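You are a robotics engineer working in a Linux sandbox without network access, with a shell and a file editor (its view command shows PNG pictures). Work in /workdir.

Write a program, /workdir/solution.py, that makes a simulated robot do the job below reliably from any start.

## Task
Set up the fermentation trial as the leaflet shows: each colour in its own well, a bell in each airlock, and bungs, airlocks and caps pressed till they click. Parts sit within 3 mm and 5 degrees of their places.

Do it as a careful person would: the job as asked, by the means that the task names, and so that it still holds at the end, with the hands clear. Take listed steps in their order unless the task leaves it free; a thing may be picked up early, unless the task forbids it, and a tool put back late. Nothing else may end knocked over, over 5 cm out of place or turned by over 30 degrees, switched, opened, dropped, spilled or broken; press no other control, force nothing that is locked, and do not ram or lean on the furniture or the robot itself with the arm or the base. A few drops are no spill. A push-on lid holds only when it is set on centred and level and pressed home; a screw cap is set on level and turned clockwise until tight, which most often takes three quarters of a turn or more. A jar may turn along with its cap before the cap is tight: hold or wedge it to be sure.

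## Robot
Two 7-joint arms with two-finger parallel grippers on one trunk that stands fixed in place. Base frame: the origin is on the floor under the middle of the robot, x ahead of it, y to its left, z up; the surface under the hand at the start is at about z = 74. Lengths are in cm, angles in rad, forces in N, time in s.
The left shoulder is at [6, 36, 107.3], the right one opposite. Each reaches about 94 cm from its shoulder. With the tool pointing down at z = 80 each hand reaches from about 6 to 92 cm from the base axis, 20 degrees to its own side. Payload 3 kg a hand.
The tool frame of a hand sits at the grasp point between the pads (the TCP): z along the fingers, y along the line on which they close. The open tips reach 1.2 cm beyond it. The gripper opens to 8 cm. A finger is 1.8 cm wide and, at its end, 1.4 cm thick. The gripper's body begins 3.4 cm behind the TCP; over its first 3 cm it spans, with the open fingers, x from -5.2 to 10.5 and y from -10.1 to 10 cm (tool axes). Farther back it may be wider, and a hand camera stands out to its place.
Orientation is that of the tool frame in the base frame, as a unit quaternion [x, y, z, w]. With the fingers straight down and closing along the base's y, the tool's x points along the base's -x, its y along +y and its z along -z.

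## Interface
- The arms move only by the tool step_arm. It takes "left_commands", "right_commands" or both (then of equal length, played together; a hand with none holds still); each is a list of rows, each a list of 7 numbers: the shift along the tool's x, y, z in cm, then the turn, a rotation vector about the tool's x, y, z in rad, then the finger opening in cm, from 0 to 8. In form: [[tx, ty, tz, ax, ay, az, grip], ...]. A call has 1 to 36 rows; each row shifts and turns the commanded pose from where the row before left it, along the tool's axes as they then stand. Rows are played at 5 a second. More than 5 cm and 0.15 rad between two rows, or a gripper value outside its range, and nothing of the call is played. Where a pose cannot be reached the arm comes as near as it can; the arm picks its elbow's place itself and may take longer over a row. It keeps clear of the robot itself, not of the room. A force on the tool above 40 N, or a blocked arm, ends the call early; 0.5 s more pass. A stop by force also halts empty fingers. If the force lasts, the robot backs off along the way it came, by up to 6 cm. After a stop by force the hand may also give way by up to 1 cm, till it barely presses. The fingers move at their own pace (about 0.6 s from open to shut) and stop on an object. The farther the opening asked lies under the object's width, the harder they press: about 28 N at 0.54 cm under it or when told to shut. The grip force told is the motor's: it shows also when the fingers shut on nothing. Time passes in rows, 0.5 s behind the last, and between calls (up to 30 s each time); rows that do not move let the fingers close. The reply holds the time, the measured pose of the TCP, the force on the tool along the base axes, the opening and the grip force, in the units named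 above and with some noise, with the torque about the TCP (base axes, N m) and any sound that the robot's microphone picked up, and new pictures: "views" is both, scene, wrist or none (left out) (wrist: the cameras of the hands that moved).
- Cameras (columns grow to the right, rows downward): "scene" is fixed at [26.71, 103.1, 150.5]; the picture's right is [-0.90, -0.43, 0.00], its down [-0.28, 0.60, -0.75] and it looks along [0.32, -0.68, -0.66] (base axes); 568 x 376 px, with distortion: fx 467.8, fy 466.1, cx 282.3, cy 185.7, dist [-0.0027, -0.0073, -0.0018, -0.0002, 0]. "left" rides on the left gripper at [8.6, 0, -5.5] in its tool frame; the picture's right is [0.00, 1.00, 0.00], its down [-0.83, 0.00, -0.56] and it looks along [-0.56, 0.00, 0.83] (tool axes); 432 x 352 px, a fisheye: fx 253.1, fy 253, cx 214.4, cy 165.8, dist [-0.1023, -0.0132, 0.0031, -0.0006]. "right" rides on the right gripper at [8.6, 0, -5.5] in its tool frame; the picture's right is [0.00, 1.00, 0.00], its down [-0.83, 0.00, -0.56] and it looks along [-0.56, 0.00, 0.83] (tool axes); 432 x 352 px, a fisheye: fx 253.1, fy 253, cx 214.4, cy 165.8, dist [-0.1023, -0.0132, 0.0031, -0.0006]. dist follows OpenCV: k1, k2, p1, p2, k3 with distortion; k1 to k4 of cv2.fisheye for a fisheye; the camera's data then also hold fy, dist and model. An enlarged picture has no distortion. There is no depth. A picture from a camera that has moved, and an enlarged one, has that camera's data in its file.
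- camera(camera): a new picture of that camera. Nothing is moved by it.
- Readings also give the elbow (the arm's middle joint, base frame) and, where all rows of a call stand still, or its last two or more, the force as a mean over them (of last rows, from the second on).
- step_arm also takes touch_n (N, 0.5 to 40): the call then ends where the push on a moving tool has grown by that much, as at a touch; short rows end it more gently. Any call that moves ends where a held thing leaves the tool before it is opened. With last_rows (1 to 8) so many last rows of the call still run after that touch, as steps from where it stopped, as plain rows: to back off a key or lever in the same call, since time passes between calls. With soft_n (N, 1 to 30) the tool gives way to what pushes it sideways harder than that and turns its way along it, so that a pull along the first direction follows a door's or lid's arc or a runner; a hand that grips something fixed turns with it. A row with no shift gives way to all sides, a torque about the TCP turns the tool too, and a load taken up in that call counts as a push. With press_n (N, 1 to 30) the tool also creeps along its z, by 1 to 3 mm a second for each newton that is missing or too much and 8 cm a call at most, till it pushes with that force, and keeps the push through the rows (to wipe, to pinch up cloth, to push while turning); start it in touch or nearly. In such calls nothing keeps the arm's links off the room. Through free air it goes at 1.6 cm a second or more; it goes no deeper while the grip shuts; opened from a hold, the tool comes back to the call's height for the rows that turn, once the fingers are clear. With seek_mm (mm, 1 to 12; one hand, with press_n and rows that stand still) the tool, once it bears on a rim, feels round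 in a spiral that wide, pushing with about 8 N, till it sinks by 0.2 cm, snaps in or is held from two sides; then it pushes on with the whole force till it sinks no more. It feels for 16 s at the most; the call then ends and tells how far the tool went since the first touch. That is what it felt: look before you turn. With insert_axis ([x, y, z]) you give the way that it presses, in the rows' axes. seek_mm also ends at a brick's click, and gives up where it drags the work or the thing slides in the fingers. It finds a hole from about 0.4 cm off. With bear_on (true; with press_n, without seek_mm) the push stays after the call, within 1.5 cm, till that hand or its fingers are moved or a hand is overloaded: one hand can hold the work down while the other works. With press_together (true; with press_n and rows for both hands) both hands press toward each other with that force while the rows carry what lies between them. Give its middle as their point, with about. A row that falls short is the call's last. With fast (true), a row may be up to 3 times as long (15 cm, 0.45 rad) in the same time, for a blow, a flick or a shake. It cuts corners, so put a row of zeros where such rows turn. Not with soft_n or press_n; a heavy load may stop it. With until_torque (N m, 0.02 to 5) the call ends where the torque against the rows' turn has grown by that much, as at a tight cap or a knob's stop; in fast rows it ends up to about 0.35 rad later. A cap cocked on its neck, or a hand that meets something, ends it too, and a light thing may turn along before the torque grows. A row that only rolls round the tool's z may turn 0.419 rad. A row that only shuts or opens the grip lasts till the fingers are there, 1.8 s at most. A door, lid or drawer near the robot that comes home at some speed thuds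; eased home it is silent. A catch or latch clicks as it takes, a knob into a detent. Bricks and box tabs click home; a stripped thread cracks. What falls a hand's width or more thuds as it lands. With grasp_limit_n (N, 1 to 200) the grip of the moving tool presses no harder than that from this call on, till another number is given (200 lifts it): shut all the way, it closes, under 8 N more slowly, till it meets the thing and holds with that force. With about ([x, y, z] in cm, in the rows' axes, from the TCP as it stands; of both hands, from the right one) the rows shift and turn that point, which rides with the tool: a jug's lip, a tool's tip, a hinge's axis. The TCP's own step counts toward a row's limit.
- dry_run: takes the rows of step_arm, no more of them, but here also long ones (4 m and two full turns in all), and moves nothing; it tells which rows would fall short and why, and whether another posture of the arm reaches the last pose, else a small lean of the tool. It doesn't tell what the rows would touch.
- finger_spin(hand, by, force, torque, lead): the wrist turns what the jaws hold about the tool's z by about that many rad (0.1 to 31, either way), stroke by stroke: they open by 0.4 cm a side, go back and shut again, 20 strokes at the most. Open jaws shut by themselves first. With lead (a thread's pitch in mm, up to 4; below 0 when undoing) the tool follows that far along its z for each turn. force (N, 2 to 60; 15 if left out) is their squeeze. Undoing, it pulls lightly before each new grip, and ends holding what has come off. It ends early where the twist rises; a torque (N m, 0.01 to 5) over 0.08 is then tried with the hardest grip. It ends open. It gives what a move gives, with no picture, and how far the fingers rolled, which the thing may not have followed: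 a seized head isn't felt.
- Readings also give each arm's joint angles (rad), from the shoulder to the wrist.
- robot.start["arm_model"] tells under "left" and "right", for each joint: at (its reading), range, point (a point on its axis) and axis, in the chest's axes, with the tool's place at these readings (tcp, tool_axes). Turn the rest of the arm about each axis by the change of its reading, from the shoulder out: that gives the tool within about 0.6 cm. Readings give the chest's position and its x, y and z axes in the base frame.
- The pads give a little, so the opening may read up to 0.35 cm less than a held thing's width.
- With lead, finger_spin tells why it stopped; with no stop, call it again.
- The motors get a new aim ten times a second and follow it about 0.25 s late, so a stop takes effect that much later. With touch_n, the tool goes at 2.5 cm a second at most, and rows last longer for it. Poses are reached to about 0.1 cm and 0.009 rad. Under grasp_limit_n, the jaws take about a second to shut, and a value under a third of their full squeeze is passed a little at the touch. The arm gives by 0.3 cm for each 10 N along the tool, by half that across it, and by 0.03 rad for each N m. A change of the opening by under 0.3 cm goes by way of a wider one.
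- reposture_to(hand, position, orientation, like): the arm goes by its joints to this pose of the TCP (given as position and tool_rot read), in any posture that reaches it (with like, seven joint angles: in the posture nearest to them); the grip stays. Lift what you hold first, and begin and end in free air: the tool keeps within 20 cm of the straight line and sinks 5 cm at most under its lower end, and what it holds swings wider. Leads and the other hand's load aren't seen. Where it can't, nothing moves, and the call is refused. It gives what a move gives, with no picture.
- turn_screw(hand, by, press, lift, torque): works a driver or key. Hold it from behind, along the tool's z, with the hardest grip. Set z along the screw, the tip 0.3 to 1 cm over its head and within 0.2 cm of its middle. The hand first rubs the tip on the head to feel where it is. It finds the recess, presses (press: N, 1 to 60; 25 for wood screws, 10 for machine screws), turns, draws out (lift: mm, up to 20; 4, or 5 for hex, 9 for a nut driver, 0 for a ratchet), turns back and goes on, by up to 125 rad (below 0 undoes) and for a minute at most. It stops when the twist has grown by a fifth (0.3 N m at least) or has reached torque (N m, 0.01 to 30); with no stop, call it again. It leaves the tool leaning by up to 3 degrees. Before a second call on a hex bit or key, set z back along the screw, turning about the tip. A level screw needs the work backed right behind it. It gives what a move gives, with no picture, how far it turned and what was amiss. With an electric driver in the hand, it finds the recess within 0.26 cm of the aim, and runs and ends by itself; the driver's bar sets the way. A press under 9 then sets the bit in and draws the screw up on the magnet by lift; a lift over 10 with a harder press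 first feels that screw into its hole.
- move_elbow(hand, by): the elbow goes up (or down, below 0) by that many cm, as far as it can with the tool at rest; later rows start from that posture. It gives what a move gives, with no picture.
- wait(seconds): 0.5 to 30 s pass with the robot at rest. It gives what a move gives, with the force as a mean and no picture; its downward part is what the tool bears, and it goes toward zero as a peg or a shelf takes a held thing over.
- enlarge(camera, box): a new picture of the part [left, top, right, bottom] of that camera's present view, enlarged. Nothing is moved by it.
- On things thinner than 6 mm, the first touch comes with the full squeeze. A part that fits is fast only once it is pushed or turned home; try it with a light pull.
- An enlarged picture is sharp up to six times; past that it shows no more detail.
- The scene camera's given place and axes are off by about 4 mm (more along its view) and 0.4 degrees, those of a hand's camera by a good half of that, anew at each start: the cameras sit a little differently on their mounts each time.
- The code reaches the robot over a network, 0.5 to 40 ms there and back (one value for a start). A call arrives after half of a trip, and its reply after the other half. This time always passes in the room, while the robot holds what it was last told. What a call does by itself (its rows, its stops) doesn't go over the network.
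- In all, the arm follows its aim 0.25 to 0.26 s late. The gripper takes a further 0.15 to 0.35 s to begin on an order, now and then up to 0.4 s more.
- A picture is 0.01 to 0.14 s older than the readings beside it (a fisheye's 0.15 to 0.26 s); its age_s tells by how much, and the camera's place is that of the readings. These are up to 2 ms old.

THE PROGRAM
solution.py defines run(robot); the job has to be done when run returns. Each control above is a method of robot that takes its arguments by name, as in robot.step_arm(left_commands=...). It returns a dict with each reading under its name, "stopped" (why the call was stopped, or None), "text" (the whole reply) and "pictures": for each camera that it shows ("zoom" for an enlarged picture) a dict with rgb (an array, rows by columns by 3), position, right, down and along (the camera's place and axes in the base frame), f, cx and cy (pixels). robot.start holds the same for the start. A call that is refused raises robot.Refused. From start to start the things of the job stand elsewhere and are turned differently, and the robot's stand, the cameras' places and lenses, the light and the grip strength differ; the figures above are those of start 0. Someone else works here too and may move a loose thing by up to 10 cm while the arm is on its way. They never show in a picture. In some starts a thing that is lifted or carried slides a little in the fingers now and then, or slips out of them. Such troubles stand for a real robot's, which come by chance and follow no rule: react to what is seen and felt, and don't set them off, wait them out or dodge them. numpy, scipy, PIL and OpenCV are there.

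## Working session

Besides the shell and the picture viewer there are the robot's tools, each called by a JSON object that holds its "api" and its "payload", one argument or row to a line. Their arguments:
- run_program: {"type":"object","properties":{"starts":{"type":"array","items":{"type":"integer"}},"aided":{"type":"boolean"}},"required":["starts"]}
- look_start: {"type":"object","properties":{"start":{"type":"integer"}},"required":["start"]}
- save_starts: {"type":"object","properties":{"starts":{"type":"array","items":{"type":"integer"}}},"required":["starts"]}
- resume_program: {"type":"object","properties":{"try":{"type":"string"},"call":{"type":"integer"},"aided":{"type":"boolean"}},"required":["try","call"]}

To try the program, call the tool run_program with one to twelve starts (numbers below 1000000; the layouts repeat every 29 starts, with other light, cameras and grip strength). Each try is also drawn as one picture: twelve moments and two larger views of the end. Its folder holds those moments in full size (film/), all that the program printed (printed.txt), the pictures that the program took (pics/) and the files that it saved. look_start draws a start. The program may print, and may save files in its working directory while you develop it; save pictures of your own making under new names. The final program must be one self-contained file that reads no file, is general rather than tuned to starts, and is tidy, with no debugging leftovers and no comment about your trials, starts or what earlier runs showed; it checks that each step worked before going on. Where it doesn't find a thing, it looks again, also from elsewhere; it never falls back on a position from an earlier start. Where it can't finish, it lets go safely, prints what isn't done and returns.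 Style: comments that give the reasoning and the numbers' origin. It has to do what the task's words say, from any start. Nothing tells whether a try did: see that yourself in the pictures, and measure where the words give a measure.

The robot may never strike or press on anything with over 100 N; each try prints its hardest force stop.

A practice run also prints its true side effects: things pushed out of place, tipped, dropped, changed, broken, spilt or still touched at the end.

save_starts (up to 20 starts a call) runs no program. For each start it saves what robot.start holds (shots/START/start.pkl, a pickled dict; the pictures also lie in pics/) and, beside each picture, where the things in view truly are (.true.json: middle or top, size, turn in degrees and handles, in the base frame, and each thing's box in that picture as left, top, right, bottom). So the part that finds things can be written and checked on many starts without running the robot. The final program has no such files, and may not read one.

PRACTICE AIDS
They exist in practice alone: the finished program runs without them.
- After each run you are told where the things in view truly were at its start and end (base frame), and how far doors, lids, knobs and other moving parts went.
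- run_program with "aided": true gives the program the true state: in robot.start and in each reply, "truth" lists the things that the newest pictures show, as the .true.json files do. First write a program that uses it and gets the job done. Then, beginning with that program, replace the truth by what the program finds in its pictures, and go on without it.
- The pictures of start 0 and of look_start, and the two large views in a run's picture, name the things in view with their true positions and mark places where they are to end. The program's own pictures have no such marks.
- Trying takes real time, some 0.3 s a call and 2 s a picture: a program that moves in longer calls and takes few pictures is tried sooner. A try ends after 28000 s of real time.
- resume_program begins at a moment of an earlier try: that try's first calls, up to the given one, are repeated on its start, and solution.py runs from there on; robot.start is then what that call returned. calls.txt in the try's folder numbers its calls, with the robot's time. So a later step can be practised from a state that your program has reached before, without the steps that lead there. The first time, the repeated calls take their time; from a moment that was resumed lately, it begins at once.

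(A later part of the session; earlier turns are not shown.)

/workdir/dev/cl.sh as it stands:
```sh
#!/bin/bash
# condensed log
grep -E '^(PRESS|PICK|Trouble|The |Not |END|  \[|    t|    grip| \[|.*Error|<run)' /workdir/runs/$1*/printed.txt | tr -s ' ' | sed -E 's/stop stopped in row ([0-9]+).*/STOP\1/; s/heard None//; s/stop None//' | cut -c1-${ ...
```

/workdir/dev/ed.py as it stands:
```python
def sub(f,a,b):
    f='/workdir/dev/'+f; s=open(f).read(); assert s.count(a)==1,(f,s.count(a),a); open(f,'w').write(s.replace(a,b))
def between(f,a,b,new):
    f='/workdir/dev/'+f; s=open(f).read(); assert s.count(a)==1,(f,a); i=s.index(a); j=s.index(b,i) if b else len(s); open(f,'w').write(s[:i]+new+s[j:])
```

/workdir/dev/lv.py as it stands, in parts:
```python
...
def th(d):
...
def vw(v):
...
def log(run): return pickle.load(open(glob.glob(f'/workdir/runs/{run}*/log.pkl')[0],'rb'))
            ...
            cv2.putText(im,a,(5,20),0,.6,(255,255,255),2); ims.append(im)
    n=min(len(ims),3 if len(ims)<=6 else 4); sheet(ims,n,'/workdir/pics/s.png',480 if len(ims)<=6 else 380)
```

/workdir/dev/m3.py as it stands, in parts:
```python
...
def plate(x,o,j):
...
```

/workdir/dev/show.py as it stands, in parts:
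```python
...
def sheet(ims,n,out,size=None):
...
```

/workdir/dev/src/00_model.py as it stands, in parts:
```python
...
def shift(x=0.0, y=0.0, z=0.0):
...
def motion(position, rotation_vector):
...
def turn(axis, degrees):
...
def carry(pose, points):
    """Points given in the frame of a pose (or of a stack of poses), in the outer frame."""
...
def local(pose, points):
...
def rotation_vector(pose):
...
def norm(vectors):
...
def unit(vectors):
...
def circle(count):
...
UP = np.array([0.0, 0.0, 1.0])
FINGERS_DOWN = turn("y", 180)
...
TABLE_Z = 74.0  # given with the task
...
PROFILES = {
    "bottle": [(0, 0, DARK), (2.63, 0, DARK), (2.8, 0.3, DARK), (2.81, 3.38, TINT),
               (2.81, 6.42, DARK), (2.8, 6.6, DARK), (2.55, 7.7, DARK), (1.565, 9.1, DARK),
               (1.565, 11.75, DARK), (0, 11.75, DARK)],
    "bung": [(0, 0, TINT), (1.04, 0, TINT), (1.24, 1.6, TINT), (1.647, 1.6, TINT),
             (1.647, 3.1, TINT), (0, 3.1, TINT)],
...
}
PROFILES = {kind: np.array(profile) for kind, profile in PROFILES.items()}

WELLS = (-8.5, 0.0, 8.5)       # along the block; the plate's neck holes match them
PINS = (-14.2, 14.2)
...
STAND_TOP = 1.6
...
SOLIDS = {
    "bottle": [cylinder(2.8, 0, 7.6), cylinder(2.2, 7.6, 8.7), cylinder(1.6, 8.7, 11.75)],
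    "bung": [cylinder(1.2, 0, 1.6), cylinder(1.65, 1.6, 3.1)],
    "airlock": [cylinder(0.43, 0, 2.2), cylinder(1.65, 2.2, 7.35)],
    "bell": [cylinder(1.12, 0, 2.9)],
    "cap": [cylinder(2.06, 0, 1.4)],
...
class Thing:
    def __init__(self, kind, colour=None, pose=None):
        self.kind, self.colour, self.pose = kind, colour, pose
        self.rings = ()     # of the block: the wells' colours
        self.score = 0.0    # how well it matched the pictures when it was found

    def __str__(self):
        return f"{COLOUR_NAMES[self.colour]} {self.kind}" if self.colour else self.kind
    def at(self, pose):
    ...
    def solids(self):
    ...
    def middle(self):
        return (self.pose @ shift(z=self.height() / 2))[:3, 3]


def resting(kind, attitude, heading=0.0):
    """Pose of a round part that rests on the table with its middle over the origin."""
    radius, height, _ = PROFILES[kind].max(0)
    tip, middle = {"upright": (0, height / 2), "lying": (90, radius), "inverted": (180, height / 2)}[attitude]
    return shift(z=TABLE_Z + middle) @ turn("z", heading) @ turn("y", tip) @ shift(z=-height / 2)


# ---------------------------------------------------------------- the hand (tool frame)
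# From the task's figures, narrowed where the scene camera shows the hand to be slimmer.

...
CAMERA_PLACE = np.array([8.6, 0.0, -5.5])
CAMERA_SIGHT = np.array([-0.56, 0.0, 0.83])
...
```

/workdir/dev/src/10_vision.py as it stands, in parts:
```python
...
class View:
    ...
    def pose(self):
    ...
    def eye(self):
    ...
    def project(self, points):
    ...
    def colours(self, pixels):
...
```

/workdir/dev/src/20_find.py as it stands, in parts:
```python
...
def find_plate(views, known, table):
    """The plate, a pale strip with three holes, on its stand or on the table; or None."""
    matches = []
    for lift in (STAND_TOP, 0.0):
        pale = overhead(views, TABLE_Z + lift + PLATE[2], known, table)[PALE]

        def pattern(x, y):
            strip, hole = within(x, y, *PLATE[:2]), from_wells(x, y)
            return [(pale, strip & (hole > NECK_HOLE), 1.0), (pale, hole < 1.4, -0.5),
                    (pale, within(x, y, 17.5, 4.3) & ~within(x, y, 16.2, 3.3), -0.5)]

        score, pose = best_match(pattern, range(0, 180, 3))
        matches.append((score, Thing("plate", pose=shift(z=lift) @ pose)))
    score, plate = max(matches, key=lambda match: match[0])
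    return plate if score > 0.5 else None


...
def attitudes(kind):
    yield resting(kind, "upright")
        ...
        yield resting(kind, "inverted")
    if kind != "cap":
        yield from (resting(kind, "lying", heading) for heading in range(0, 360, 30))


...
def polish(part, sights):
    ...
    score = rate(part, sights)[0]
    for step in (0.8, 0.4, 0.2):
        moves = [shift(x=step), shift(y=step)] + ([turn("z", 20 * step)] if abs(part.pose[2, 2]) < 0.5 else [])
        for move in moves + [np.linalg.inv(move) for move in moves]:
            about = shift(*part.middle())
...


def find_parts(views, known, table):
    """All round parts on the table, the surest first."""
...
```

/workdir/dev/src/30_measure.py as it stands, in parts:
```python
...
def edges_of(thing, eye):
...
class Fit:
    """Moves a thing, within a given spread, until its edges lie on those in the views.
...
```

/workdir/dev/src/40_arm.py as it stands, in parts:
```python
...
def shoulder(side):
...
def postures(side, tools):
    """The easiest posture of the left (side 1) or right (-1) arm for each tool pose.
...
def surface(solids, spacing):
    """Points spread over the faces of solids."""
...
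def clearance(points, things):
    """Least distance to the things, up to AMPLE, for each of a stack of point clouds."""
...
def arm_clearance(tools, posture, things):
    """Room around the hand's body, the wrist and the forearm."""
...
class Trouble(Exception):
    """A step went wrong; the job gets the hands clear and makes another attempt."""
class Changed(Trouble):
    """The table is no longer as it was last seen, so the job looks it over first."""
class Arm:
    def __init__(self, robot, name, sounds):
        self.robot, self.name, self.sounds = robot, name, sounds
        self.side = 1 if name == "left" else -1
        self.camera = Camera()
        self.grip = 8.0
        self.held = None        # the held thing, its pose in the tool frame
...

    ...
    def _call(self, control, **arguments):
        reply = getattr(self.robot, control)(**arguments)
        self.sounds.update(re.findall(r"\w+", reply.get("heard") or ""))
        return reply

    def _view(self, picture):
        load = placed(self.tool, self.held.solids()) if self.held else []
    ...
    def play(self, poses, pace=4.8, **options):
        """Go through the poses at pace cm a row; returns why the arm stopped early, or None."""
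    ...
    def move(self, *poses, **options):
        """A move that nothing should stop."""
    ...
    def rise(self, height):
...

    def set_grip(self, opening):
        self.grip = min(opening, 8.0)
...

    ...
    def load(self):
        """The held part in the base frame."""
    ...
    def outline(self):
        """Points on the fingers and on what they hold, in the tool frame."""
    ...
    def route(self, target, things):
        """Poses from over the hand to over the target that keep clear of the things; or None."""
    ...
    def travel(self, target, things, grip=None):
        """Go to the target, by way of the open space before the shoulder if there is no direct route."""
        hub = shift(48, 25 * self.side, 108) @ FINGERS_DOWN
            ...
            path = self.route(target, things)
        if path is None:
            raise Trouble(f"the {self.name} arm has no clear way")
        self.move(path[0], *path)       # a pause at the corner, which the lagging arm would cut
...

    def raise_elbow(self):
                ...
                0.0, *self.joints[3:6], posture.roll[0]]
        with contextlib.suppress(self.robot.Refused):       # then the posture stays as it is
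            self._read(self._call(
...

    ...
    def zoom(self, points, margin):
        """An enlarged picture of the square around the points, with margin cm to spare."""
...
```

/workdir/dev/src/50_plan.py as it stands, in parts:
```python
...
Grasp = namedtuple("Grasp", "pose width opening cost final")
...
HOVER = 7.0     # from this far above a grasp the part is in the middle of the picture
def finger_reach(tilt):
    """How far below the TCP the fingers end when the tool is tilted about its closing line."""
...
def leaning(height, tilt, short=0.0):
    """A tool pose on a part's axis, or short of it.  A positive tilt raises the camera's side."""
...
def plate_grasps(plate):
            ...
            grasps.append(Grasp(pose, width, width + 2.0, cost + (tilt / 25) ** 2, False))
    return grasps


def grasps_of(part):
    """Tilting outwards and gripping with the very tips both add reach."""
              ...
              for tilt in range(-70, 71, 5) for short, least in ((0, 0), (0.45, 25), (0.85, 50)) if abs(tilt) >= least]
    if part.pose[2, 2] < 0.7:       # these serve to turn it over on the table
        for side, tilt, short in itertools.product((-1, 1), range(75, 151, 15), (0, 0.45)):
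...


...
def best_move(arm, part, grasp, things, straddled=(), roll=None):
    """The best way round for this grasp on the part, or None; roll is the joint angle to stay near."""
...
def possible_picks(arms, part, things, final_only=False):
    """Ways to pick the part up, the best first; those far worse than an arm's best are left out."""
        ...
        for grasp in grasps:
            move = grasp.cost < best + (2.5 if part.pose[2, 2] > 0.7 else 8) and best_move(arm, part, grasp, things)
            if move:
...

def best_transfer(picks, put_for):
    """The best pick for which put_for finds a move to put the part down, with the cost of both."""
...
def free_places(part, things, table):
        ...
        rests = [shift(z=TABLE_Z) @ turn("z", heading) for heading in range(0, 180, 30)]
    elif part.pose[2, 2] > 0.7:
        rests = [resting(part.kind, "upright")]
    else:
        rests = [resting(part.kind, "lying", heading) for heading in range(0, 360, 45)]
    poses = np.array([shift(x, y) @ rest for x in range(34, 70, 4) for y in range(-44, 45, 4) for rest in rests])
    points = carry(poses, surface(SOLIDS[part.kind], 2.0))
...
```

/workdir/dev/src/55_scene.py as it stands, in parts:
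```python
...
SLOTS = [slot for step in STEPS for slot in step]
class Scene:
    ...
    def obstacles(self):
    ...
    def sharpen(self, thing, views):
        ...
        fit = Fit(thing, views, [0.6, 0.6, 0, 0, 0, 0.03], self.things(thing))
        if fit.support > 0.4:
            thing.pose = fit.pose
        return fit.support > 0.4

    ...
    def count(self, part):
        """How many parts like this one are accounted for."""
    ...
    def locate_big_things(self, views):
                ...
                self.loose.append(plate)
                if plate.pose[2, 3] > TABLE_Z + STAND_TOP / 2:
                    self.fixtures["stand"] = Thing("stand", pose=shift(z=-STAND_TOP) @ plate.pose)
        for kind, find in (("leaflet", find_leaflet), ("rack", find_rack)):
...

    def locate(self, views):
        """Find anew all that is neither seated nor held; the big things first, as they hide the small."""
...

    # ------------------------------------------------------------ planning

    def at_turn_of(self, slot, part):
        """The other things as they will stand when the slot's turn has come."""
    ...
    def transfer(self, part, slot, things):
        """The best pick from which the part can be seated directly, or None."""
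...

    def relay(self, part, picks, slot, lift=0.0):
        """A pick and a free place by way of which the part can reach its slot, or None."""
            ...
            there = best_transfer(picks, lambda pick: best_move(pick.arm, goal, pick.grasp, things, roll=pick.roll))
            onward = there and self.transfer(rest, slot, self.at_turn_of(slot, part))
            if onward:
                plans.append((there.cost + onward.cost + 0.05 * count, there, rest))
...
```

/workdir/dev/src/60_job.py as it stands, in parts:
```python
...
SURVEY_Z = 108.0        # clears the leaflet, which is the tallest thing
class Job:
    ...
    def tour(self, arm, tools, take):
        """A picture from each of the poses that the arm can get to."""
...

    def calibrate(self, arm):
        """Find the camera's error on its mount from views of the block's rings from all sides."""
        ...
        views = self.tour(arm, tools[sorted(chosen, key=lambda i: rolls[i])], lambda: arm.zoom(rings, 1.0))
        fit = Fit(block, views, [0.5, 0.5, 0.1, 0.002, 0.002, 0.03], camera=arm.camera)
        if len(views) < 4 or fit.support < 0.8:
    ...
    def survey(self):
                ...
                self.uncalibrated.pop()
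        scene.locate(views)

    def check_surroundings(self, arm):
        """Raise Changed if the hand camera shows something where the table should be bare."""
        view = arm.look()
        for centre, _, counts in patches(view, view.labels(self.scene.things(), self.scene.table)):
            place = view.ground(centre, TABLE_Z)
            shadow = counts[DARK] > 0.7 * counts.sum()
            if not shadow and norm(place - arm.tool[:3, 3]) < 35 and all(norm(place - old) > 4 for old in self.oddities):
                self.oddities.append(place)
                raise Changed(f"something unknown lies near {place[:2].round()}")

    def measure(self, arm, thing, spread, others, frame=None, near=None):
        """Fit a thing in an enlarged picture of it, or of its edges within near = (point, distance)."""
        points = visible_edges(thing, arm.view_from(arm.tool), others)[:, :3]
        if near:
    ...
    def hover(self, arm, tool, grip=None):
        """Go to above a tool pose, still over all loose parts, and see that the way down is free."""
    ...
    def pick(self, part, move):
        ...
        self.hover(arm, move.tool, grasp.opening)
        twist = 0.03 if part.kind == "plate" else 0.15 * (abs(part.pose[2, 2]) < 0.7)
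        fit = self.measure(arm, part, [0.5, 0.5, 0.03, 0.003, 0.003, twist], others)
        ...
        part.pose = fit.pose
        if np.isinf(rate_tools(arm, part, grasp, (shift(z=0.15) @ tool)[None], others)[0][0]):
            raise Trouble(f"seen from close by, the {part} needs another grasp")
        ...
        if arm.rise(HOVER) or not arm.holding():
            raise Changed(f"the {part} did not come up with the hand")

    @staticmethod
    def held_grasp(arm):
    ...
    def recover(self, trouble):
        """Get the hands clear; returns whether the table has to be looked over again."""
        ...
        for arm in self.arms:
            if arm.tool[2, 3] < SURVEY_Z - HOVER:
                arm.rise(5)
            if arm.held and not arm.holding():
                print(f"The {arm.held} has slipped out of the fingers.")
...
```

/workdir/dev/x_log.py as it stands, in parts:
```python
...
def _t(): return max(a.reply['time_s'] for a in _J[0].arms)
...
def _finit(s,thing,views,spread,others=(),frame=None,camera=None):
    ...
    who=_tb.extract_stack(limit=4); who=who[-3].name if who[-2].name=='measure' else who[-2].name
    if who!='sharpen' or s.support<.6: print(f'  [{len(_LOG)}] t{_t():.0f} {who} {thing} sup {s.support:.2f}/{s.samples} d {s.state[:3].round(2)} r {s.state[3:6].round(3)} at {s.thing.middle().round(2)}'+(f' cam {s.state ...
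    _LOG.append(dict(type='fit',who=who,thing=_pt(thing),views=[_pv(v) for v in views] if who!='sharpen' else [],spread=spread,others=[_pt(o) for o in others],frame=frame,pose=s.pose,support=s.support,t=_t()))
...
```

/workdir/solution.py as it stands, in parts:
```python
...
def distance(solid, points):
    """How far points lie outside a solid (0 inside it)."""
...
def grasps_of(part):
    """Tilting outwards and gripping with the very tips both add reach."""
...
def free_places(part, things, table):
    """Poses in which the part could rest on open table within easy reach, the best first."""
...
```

```bash
cd /workdir/dev; for s in 88 99 100; do echo "== $s"; grep -E 'DROPPED|Trouble|TRUTH|skip|_work |LOCATE|SHORT|stopped' ../runs/028_start$s/printed.txt | tr -s ' ' | sed -E "s/'yaw.*'tilt'/tilt/; s/'foot_top_z.*//" | cut -c1-330 | grep -v '^ \[10\]'; done
```

```text
== 88
DROPPED green cap False 95
Trouble t207 Changed the fingers shut to 0.0 cm on the red cap
Trouble t215 Changed something unknown lies near [ 69. -12.]
DROPPED yellow bell True 60
DROPPED yellow bell False 105
 SHORT right aim [ 38. 40. 111.9] pred Posture(strain=array([1.06405376]), roll=array([-0.38368182]), wrist=array([[ 23.69650997, 19.9820721 , 117.46885143]]), elbow=array([[ 1.21620229, -10.66412977, 127.34705862]]), inward=array([[ 0.16946847, -0.63425878, -0.75431839]])) ['right hand out of reach, approached as far as the arm
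Trouble t307 Trouble the right arm stopped short
Trying again: the right arm stopped short.
 [26] LOCATE 15 plate [78.9 2. ] 0.00 | red cap [ 69.1 -11.9] 0.89 | red bung [53.3 27.3] 0.87 | green bung [69.9 52.9] 0.82 | green cap [ 37.8 -16. ] 0.81 | green airlock [ 65.3 -34.4] 0.78 | blue cap [ 56.8 -18.1] 0.78 | green bottle [55.2 43.8] 0.75 | blue bung [72.2 21.3] 0.74 | blue airlock [ 59.5 -10.4] 0.72 | yellow bell 
TRUTH 27 red cap [0. 0. 1.] [{'name': 'red dust cap', 'centre': [69.0, -11.9, 74.7], tilt: 0, 
 [27] t397 _work red cap sup 0.79/63 d [-0.12 0.03 -0. ] r [-0. -0. 0.] at [ 68.95 -11.9 74.7 ]
TRUTH 28 green cap [0. 0. 1.] [{'name': 'green dust cap', 'centre': [37.9, -16.0, 74.7], tilt: 0, 
 [28] t411 _work green cap sup 1.00/63 d [ 0.18 0.04 -0. ] r [ 0. -0.001 -0. ] at [ 37.98 -15.96 74.7 ]
TRUTH 29 blue cap [0. 0. 1.] []
 [29] t416 _work blue cap sup 1.00/63 d [ 0.14 0.09 -0.02] r [0. 0.001 0. ] at [ 56.92 -18.02 74.68]
TRUTH 30 yellow bell [-0.7 0.7 0. ] [{'name': 'airlock bell', 'centre': [43.2, -37.8, 75.1], tilt: 90, 
 [30] t428 _work yellow bell sup 0.98/50 d [ 0.02 0.17 -0.07] r [-0. -0. 0.069] at [ 43.08 -37.73 75.05]
TRUTH 31 yellow bell [-0.7 0.7 0. ] [{'name': 'airlock bell', 'centre': [43.2, -37.8, 75.1], tilt: 90, 
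 [31] t436 _work yellow bell sup 1.00/50 d [0.03 0.16 0.01] r [-0.001 -0.001 0.07 ] at [ 43.08 -37.75 75.13]
TRUTH 32 yellow bell [-1. 0.2 0. ] [{'name': 'airlock bell', 'centre': [28.3, 25.9, 75.1], tilt: 90, 
 [32] t444 _work yellow bell sup 1.00/49 d [-0.06 -0.31 -0.06] r [-0. -0.001 -0.239] at [28.19 25.91 75.06]
TRUTH 33 yellow bell [-1. 0.2 0. ] [{'name': 'airlock bell', 'centre': [28.3, 25.9, 75.1], tilt: 90, 
 [33] t453 _work yellow bell sup 1.00/50 d [-0.1 -0.32 -0.01] r [-0. -0.001 -0.239] at [28.16 25.9 75.11]
== 99
DROPPED red cap False 95
DROPPED green cap False 105
DROPPED yellow bell True 100
 SHORT left aim [ 53.9 -28. 102. ] pred Posture(strain=array([inf]), roll=array([-3.548]), wrist=array([[ 61.73239318, -24.48111542, 119.39301324]]), elbow=array([[ 35.40426668, 4.09031973, 113.68024255]]), inward=array([[-0.38979457, 0.92090123, 0.00105434]])) ['left hand out of reach, approached as far as the arm can: row 4 (r
DROPPED blue cap False 95
Trouble t276 Trouble the left arm has no clear way
 SHORT left aim [ 53.7 -27.9 103.7] pred Posture(strain=array([inf]), roll=array([-3.548]), wrist=array([[ 61.62239318, -24.31111542, 120.60301324]]), elbow=array([[ 35.34232399, 4.1842476 , 114.317701 ]]), inward=array([[-0.38979457, 0.92090123, 0.00105434]])) ['left hand out of reach, approached as far as the arm can: row 2 (r
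Trouble t279 Trouble the left arm has no clear way
 SHORT left aim [ 53.6 -27.7 104.9] pred Posture(strain=array([inf]), roll=array([-3.548]), wrist=array([[ 61.47252431, -24.1296928 , 121.82614574]]), elbow=array([[ 35.25479653, 4.28913142, 114.96071931]]), inward=array([[-0.38979273, 0.92090228, -0.0007851 ]])) ['left hand out of reach, approached as far as the arm can: row 2 
 raise Trouble(f"the {self.name} arm has no clear way")
<run_path>.Trouble: the left arm has no clear way
== 100
Trouble t194 Trouble the right arm has no clear way
Trouble t204 Changed something unknown lies near [ 66. -22.]
DROPPED yellow bell True 100
DROPPED yellow bell True 60
DROPPED yellow bell False 105
DROPPED blue cap True 85
 [26] LOCATE 13 plate [78.6 -0. ] 0.00 | red bung [51.4 27.4] 0.85 | green bung [63.1 29. ] 0.83 | green airlock [ 68.9 -19. ] 0.80 | blue bung [67.4 40.7] 0.76 | yellow bell [ 45.9 -16. ] 0.75 | yellow bell [46.2 9.6] 0.73 | red airlock [ 61.1 -16.5] 0.73 | blue airlock [ 54.9 -45.3] 0.72 | blue bottle [80.1 42. ] 0.72 | green 
TRUTH 27 yellow bell [0. 0. 1.] [{'name': 'airlock bell', 'centre': [46.0, -15.8, 75.4], tilt: 0, 
 [27] t427 _work yellow bell sup 1.00/51 d [0.27 0.14 0.01] r [-0. 0.001 -0. ] at [ 46.18 -15.82 75.46]
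TRUTH 28 yellow bell [0. 0. 1.] [{'name': 'airlock bell', 'centre': [46.1, 9.8, 75.4], tilt: 0, 
 [28] t442 _work yellow bell sup 0.87/46 d [-0.22 0.16 -0.01] r [-0.001 -0.002 0. ] at [45.95 9.77 75.44]
TRUTH 29 green cap [0. 0. 1.] [{'name': 'green dust cap', 'centre': [65.5, -23.0, 75.5], tilt: 25, 
 [29] t448 _work green cap sup 0.59/63 d [ 0.1 -0.11 0. ] r [ 0. -0. -0.] at [ 65.62 -22.99 74.7 ]
```

```bash
cd /workdir/dev; cat > t13.py <<'EOF'
from lv import *
ims=[]
for a in sys.argv[1:]:
    run,i=a.split(':'); v=vw(log(run)[int(i)]['views'][0]); im=np.clip(v.picture['rgb']*v.camera.gain,0,255).astype(np.uint8).copy(); cv2.putText(im,a[4:],(5,25),0,.8,(255,255,255),2); ims.append(im)
sheet(ims,4,'/workdir/pics/s.png',330)
EOF
python t13.py 028_start88:{30,31,32,33,27,28} 028_start100:{27,29}
```

```text
(no output)
```

View /workdir/pics/s.png

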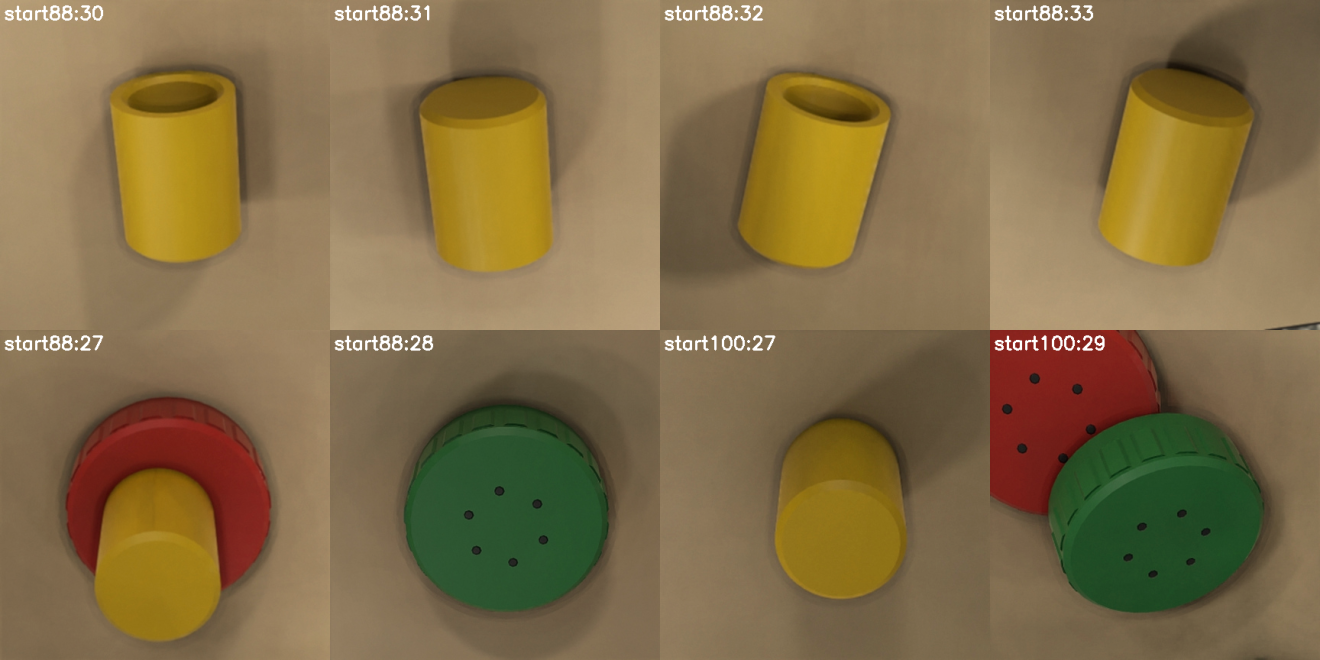

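```bash
cd /workdir/dev; cat > e.py <<'EOF'
from ed import *
# model
sub('src/00_model.py','''PROFILES = {kind: np.array(profile) for kind, profile in PROFILES.items()}
''','''PROFILES = {kind: np.array(profile) for kind, profile in PROFILES.items()}
MOUTHS = {"bell": 0.82, "cap": 1.72}       # radius of the opening underneath
''')
sub('src/00_model.py','''        self.score = 0.0    # how well it matched the pictures when it was found
''','''        self.score = 0.0    # how well it matched the pictures when it was found
        self.examined = False
''')
sub('src/00_model.py','''        return (self.pose @ shift(z=self.height() / 2))[:3, 3]
''','''        return (self.pose @ shift(z=self.height() / 2))[:3, 3]

    def upright(self):
        return self.pose[2, 2] > 0.7

    def lying(self):
        return abs(self.pose[2, 2]) <= 0.7

    def turned(self, rotation):
        """The pose after a turn about its middle, in its own axes."""
        return self.pose @ shift(z=self.height() / 2) @ rotation @ shift(z=-self.height() / 2)
''')
# finding
sub('src/20_find.py','''    for lift in (STAND_TOP, 0.0):
''','''    for lift in (STAND_TOP, 0.0, 3.2):      # the last for a plate that has fallen on something
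''')
sub('src/20_find.py','''"""The plate, a pale strip with three holes, on its stand or on the table; or None."""''','''"""The plate, a pale strip with three holes; or None."""''')
sub('src/20_find.py','''    score, plate = max(matches, key=lambda match: match[0])
    return plate if score > 0.5 else None
''','''    score, plate = max(matches, key=lambda match: match[0])
    return plate if score > 0.4 else None
''')
sub('src/20_find.py','''    if kind != "cap":
        yield from (resting(kind, "lying", heading) for heading in range(0, 360, 30))
''','''    yield from (resting(kind, "lying", heading) for heading in range(0, 360, 30))
''')
sub('src/20_find.py','''([turn("z", 20 * step)] if abs(part.pose[2, 2]) < 0.5 else [])''','''([turn("z", 20 * step)] if part.lying() else [])''')
# measuring
open('/workdir/dev/src/30_measure.py','a').write('''

def facing(part, eye):
    """Sine of the angle at which an eye looks at the nearer end of a part; below 0 for its underside."""
    seen = local(part.pose, eye)
    return unit(seen - np.clip(seen[..., 2:], 0, part.height()) * UP)[..., 2]


def true_way_up(part, views):
    """The part's pose, turned end for end if it is a bell or cap with its opening where the top should be."""
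    view = max(views, key=lambda view: abs(facing(part, view.eye)))
    angle = facing(part, view.eye)
    if part.kind not in MOUTHS or abs(angle) < 0.25:
        return part.pose
    rings = np.array([(MOUTHS[part.kind] + out) * circle(48) for out in (-0.15, 0.12)]) + (angle > 0) * part.height() * UP
    inside, outside = np.log(view.colours(view.project(carry(part.pose, rings))).sum(-1) + 10)
    # A closed end is lit evenly; at an open one the brightness jumps along most of the rim.
    hollow = np.percentile(np.abs(outside - inside), 60) > 0.07
    return part.turned(turn("x", 180)) if hollow == (angle > 0) else part.pose


def fit_fallen(part, views, others):
    """The best fit for a part that may lean on something or point the other way."""
    size = np.ptp(surface(SOLIDS[part.kind], 5.0), axis=0)
    # The spread about each axis moves the part's ends by 0.7 cm at most.
    angles = np.minimum(1.4 / np.array([size[1:].max(), size[::2].max(), size[:2].max()]), 0.15)
    ends = [np.eye(4)] + [turn("x", 180)] * (part.kind in ("bottle", "bung", "airlock"))
    leans = [motion((0, 0, 0), 2.7 * angles * way) for way in circle(8)]
    starts = [part.turned(end) for end in ends] + [shift(z=0.8) @ part.turned(lean) for lean in leans]
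    best = None
    for start in starts:
        twin = part.at(start)
        fit = Fit(twin, views, [0.7, 0.7, 0.7, *angles], others, shift(z=0) @ start @ shift(z=part.height() / 2))
        best = max(best or fit, fit, key=lambda fit: fit.support)
        if best.support > 0.9:
            break
    return best
'''.replace('shift(z=0) @ start','start').replace('''        twin = part.at(start)
        fit = Fit(twin,''','''        fit = Fit(part.at(start),'''))
# arm
sub('src/40_arm.py','''        reply = getattr(self.robot, control)(**arguments)
''','''        try:
            reply = getattr(self.robot, control)(**arguments)
        except self.robot.Refused as refusal:
            raise Trouble(f"{control} was refused: {refusal}") from refusal
''')
sub('src/40_arm.py','with contextlib.suppress(self.robot.Refused):       # then the posture stays as it is','with contextlib.suppress(Trouble):      # if refused, the posture stays as it is')
sub('src/40_arm.py','''        self.side = 1 if name == "left" else -1
''','''        self.side = 1 if name == "left" else -1
        self.hub = shift(48, 25 * self.side, 108) @ FINGERS_DOWN       # open space before the shoulder
''')
between('src/40_arm.py','        """Go to the target, by way of','        if path is None:\n            raise','''        """Go to the target, by way of the hub if there is no direct route."""
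        path = self.route(target, things)
        if path is None and all(norm((pose - self.hub)[:3, 3]) > 1 for pose in (self.command, target)):
            self.travel(self.hub, things)
            path = self.route(target, things)
''')
sub('src/40_arm.py','''    def set_grip(self, opening):''','''    def withdraw(self):
        """Rise a little, and come in from the edge of the reach, where no route can begin."""
        if self.tool[2, 3] < self.hub[2, 3] - 7:
            self.rise(5)
        if np.isinf(postures(self.side, self.command[None]).strain[0]):
            self.play([shift(*6 * unit((self.hub - self.command)[:3, 3])) @ self.command], touch_n=4)

    def set_grip(self, opening):''')
# planning
between('src/50_plan.py','    if part.pose[2, 2] < 0.7:       # these serve','    return grasps\n\n\ndef side_grasps','''    if not part.upright():      # these serve to turn it over on the table, so they reach down to neither end
        for side, tilt, short in itertools.product((-1, 1), range(45, 151, 15), (0, 0.55)):
            reach = 0.25 + finger_reach(min(tilt, 180 - tilt))
            height = min(middle, part.height() - reach) if tilt > 90 else max(middle, reach * (tilt < 75))
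            cost = 1 + ((tilt - 90) / 40) ** 2 + short
            grasps.append(Grasp(leaning(height, side * tilt, short), width, width + 1.7, cost, False))
''')
sub('src/50_plan.py','(2.5 if part.pose[2, 2] > 0.7 else 8)','(2.5 if part.upright() else 8)')
between('src/50_plan.py','    elif part.pose[2, 2] > 0.7:\n        rests','    poses = np.array','''    else:
        # An airlock stands on its thin stem, so a fallen one is not stood up again.
        stand = part.upright() or (part.lying() and part.kind != "airlock")
        rests = [resting(part.kind, "upright")] * bool(stand)
        if not part.upright():
            rests += [resting(part.kind, "lying", heading) for heading in range(0, 360, 45)]
''')
# scene
sub('src/55_scene.py','''        if fit.support > 0.4:
            thing.pose = fit.pose
        return''','''        thing.score = fit.support
        if fit.support > 0.4:
            thing.pose = fit.pose
        return''')
sub('src/55_scene.py','''                if plate.pose[2, 3] > TABLE_Z + STAND_TOP / 2:
''','''                if "stand" not in self.fixtures and plate.pose[2, 3] > TABLE_Z + STAND_TOP / 2:
''')
between('src/55_scene.py','    def locate(self, views):','    # ------------------------------------------------------------ planning','''    def admit(self, parts):
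        """Take in those of the parts that are still missing."""
        for part in parts:
            if self.count(part) < (3 if part.kind == "bell" else 1) and all(
                    norm(part.middle() - other.middle()) > 2 for other in self.loose):
                self.loose.append(part)

    def locate(self, views):
        """Find anew all that is neither seated nor held; the big things first, as they hide the small."""
        before, vague = self.loose, []
        self.locate_big_things(views)
        for _ in range(2):      # a part that touches another shows once that one is known
            if len(self.loose) + len(self.seated) + sum(bool(arm.held) for arm in self.arms) < len(SLOTS):
                found = find_parts(views, self.things(), self.table)
                self.admit(part for part in found if part.score > 0.45)
                vague += found
        # A part that does not show clearly is first taken to be where the last survey saw it.
        self.admit(before + vague)
        self.complete = True

''')
sub('src/55_scene.py','''    def relay(self, part''','''    def stand_up(self, part, things):
        """The best pick from which a lying part can be stood up on the spot, or None."""
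        if not part.lying() or part.kind == "airlock":
            return None
        goal = part.at(shift(*part.middle()[:2], 0.3) @ resting(part.kind, "upright"))
        return best_transfer(possible_picks(self.arms, part, things),
                             lambda pick: best_move(pick.arm, goal, pick.grasp, things, roll=pick.roll))

    def relay(self, part''')
sub('src/55_scene.py','''            onward = there and self.transfer(rest, slot, self.at_turn_of(slot, part))
''','''            onward = there and (self.transfer(rest, slot, self.at_turn_of(slot, part)) or self.stand_up(rest, things))
''')
# job
between('src/60_job.py','    def calibrate(self, arm):','        fit = Fit(block, views','''    def circle_round(self, arm, thing, points, margin, count):
        """Up to count enlarged pictures of the points on a thing, from sides as unlike as can be."""
        tools = np.array([shift(*points.mean(0)) @ turn("z", spin) @ leaning(0, tilt) @ shift(*(-CAMERA_PLACE - far * CAMERA_SIGHT))
                          for spin in range(0, 360, 15) for tilt, far in ((-20, 34), (0, 26), (25, 24), (50, 26))])
        posture, things = postures(arm.side, tools), self.scene.obstacles()
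        room = np.minimum(arm_clearance(tools, posture, things), clearance(carry(tools, arm.outline()), things) + 0.7)
        usable = (posture.strain < 1.5) & (room > 2.5)
        if not usable.any():
            return []
        tools, rolls = tools[usable], posture.roll[usable]
        chosen = [np.abs(facing(thing, carry(tools, CAMERA_PLACE[None])[:, 0])).argmax()]      # one that shows an end
        while len(chosen) < min(count, len(tools)):
            chosen.append(np.min([norm(rotation_vector(np.linalg.inv(tools[i]) @ tools)) for i in chosen], 0).argmax())
        return self.tour(arm, tools[sorted(chosen, key=lambda i: rolls[i])], lambda: arm.zoom(points, margin))

    def calibrate(self, arm):
        """Find the camera's error on its mount from views of the block's rings from all sides."""
        block = self.scene.block
        views = self.circle_round(arm, block, carry(block.pose, edges_of(block, None)[:, :3]), 1.0, 6)
''')
sub('src/60_job.py','''        scene.locate(views)

''','''        scene.locate(views)
        for part in scene.loose:        # parts that stand freely score 0.65 or more
            if not part.examined and (part.score < 0.6 or not part.upright()):
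                self.examine(part)

    def examine(self, part):
        """Look at a part from all round, since after a fall it may lie in any way."""
        part.examined = True
        arm = min(self.arms, key=lambda arm: norm(shoulder(arm.side) - part.middle()) + 20 * bool(arm.held))
        views = self.circle_round(arm, part, surface(part.solids(), 5.0), 2.5, 3)
        fit = views and fit_fallen(part, views, self.scene.things(part))
        if fit and fit.support > 0.55:
            part.pose = true_way_up(fit.thing, views)

''')
between('src/60_job.py','        twist = 0.03 if part.kind == "plate"','        if np.isinf(rate_tools','''        twist = 0.03 if part.kind == "plate" else 0.15 * part.lying()
        fit = self.measure(arm, part, [0.5, 0.5, 0.03, 0.003, 0.003, twist], others)
        if 0.3 < fit.support < 0.65 and not part.examined:
            return self.examine(part)
        if fit.support < 0.55:
            self.scene.loose.remove(part)
            raise Changed(f"the {part} is not where it was seen")
        tool = fit.pose @ np.linalg.inv(part.pose) @ move.tool
        part.pose = fit.pose if part.examined else true_way_up(fit.thing, fit.views)
        if part.pose is not fit.pose:
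            return self.examine(part)
''')
sub('src/60_job.py','''            raise Changed(f"the {part} did not come up with the hand")
''','''            raise Changed(f"the {part} did not come up with the hand")
        return None
''')
sub('src/60_job.py','''            if arm.tool[2, 3] < SURVEY_Z - HOVER:
                arm.rise(5)
''','''            arm.withdraw()
''')
EOF
python e.py; grep -n "pose\[2, 2\]" src/*.py; cat > t14.py <<'EOF'
from lv import *
# brightness step at the mouth for all logged pick views of caps and bells
import collections
def step(part,view):
    angle=facing(part,view.eye)
    rings = np.array([(MOUTHS[part.kind] + out) * circle(48) for out in (-0.15, 0.12)]) + (angle > 0) * part.height() * UP
    i,o = np.log(view.colours(view.project(carry(part.pose, rings))).sum(-1) + 10)
    return round(float(angle),2),np.percentile(np.abs(o-i),[40,60,80]).round(3)
R=collections.defaultdict(list)
for run in sys.argv[1:]:
  for f in sorted(glob.glob(f'/workdir/runs/{run}*/log.pkl')):
    for i,e in enumerate(pickle.load(open(f,'rb'))):
        if e['type']=='fit' and e['who'] in('pick','_work','fit_fallen') and e['thing']['kind'] in MOUTHS and e['support']>.7:
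            p=th(e['thing']).at(e['pose'])
            for v in e['views']: R[p.kind].append((*step(p,vw(v)),f.split('/')[-2],i))
for k,r in R.items():
    r.sort(key=lambda x:-x[1][1]); print(k,len(r),'median',np.median([x[1][1] for x in r]))
    for x in r[:12]: print('  ',x)
EOF
python t14.py 026 027 028
```

```text
src/00_model.py:187:        return self.pose[2, 2] > 0.7
src/00_model.py:190:        return abs(self.pose[2, 2]) <= 0.7
src/20_find.py:238:        part.score = polish(part, sights) + 0.03 * part.pose[2, 2]     # in doubt it stands upright
bell 55 median 0.009
   (0.36, array([0.178, 0.267, 0.347]), '028_start88', 30)
   (0.35, array([0.182, 0.243, 0.299]), '028_start88', 32)
   (-0.34, array([0.049, 0.1  , 0.142]), '028_start88', 33)
   (-0.36, array([0.018, 0.043, 0.23 ]), '028_start88', 31)
   (0.9, array([0.023, 0.034, 0.046]), '027_start62', 90)
   (0.83, array([0.019, 0.024, 0.029]), '026_start36', 90)
   (0.86, array([0.017, 0.024, 0.029]), '027_start76', 111)
   (0.97, array([0.017, 0.022, 0.026]), '026_start46', 97)
   (0.94, array([0.016, 0.021, 0.026]), '027_start59', 89)
   (0.98, array([0.013, 0.021, 0.028]), '027_start63', 89)
   (0.85, array([0.011, 0.018, 0.023]), '027_start59', 77)
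   (0.93, array([0.012, 0.016, 0.019]), '027_start61', 95)
cap 52 median 0.013
   (0.9, array([0.028, 0.04 , 0.053]), '028_start88', 27)
   (0.81, array([0.022, 0.03 , 0.041]), '027_start70', 96)
   (0.99, array([0.014, 0.025, 0.046]), '027_start76', 135)
   (0.94, array([0.019, 0.024, 0.028]), '027_start77', 108)
   (0.81, array([0.017, 0.023, 0.05 ]), '027_start71', 95)
   (0.82, array([0.016, 0.02 , 0.028]), '027_start61', 101)
   (0.81, array([0.013, 0.02 , 0.033]), '027_start71', 107)
   (0.83, array([0.01 , 0.019, 0.025]), '027_start59', 95)
   (0.87, array([0.012, 0.018, 0.024]), '027_start71', 101)
   (0.88, array([0.013, 0.017, 0.024]), '027_start62', 96)
   (0.82, array([0.012, 0.017, 0.027]), '027_start73', 103)
   (0.9, array([0.011, 0.017, 0.021]), '028_start88', 14)
```

```bash
cd /workdir/dev; cat > e.py <<'EOF'
from ed import *
between('src/30_measure.py','def true_way_up','def fit_fallen','''def upside_down(part, views):
    """Whether a bell or cap, whose outline is the same either way up, has its opening where the top should be."""
    view = max(views, key=lambda view: abs(facing(part, view.eye)))
    angle = facing(part, view.eye)
    if part.kind not in MOUTHS or abs(angle) < 0.25:
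        return False
    rings = np.array([(MOUTHS[part.kind] + out) * circle(48) for out in (-0.15, 0.1)]) + (angle > 0) * part.height() * UP
    inside, outside = np.log(view.colours(view.project(carry(part.pose, rings))).sum(-1) + 10)
    # A closed end is lit evenly; at an open one the brightness jumps along most of the rim.
    return (np.median(np.abs(outside - inside)) > 0.07) == (angle > 0)


''')
sub('src/60_job.py','part.pose = true_way_up(fit.thing, views)','part.pose = fit.thing.turned(turn("x", 180 * upside_down(fit.thing, views)))')
sub('src/60_job.py','''        if 0.3 < fit.support < 0.65 and not part.examined:
''','''        if not part.examined and fit.support > 0.3 and (fit.support < 0.65 or upside_down(fit.thing, fit.views)):
''')
sub('src/60_job.py','''        part.pose = fit.pose if part.examined else true_way_up(fit.thing, fit.views)
        if part.pose is not fit.pose:
            return self.examine(part)
''','''        part.pose = fit.pose
''')
EOF
python e.py
cat >> x_log.py <<'EOF'
_ex=Job.examine
def _examine(s,part):
    b=f'{part} {part.middle().round(1)} {part.pose[:3,2].round(2)} score {part.score:.2f}'; _ex(s,part)
    print(f'EXAMINE t{_t():.0f} [{len(_LOG)-1}]',b,'->',part.middle().round(2),part.pose[:3,2].round(2))
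    tr=s.arms[0].robot.camera(camera='scene').get('truth',[])
    print('   truth',[(t['name'],t['centre'],t['tilt']) for t in tr if norm(np.array(t['centre'])-part.middle())<3])
Job.examine=_examine
_sd=Job.set_down
def _setdown(s,arm):
    h=arm.held; _sd(s,arm)
    if not arm.held: p=s.scene.loose[-1]; print(f'SETDOWN t{_t():.0f} {p} {p.middle().round(1)} {p.pose[:3,2].round(2)}')
Job.set_down=_setdown
EOF
sed -i "s/    if who!='sharpen' or s.support<.6: print/    if who not in('sharpen','fit_fallen') or (s.support<.6 and who=='sharpen') or (who=='fit_fallen' and s.support>.6): print/; s/print('\\\\n'\*3+'.'\*1500)/print('\\\\n'*3+' '*1500)/" x_log.py; sed -i 's/(PRESS|PICK|/(PRESS|EXAMINE|SETDOWN|DROPPED|   truth|PICK|/' cl.sh
cat > x_rec.py <<'EOF'
# stress test: make a mess, forget about it, then do the job
_w0=Job.work
def _drop(s,part,phi,h,at=None):
    sc=s.scene; things=sc.things(part)
    if part.kind=='plate':
        goals=[shift(*at)@turn('z',hd)@shift(x=8,z=3.5) for hd in range(0,360,30)]
        goals=[g for g in goals if min(distance(so,carry(g@shift(z=-3.5),surface(SOLIDS['plate'],2))).min() for t in things for so in t.solids() if t.pose[2,3]+t.height()>77.2)>1.5]
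    else:
        goals=[shift(*r.pose[:2,3],TABLE_Z+h)@turn('z',hd)@turn('y',phi) for r in free_places(part,things,sc.table)[:12:4] for hd in range(0,360,60)]
    picks=possible_picks(s.arms,part,things)
    if phi>95: picks=[m for m in (best_move(a,part,g,things) for a in s.arms for g in grasps_of(part) if abs(abs(g.pose[2,2])-.707)<.01 and not g.pose[0,3]) if m]
    plans=[(m,g) for g in goals for m in [best_transfer(sorted(picks,key=lambda m:m.cost),lambda p:best_move(p.arm,part.at(g),p.grasp,things))] if m]
    if not plans: return print('NO DROP',part)
    m,g=min(plans,key=lambda p:p[0].cost); a=m.arm; part.examined=True; s.pick(part,m)
    t=best_move(a,part.at(g),m.grasp,things).tool
    try: s.hover(a,t); a.move(t,pace=2)
    except Trouble as e: print('drop trouble',e)
    sc.loose.append(part.at(shift(z=1.5-a.load().middle()[2]+TABLE_Z)@a.load().pose)); a.set_grip(m.grasp.opening); a.held=None; a.rise(8); print('DROPPED',part,phi,g[:3,3])
def _work(s):
    s.survey(); sc=s.scene; k=int(abs(s.arms[0].tool[0,3]+s.arms[0].robot.start['left_position'][0])*100)%2
    of=lambda kind:sorted((p for p in sc.loose if p.kind==kind),key=lambda p:p.pose[0,3])
    c,b,u,al=of('cap'),of('bell'),of('bung'),of('airlock')
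    jobs=[(c[0],140,14),(b[0],75,7),(u[0],80,8)] if k else [(c[0],88,5),(b[0],165,18),(al[0],60,9),(c[1],150,16)]
    for p,phi,h in jobs:
        try: _drop(s,p,phi,h)
        except Trouble as t: s.recover(t)
    if k:
        try: _drop(s,of('plate')[0],0,0,u[1].pose[:3,3])
        except Trouble as t: s.recover(t)
    sc.loose=[]; sc.complete=False; s.surveys=0; print('MESS DONE',k,_t())
    _w0(s)
Job.work=_work
EOF
python build.py x_log.py x_rec.py; python -c "
import ast;ast.parse(open('/workdir/solution.py').read())"; timeout 300 python t4.py 9 2>&1 | tail -8
```

```text
START 9
   plate [83.  5. 76.] RELAY None later-picks 10 None 2.1s
   red airlock [ 85. -35.  76.] RELAY [] later-picks 0 [] 4.3s
   total 29
```

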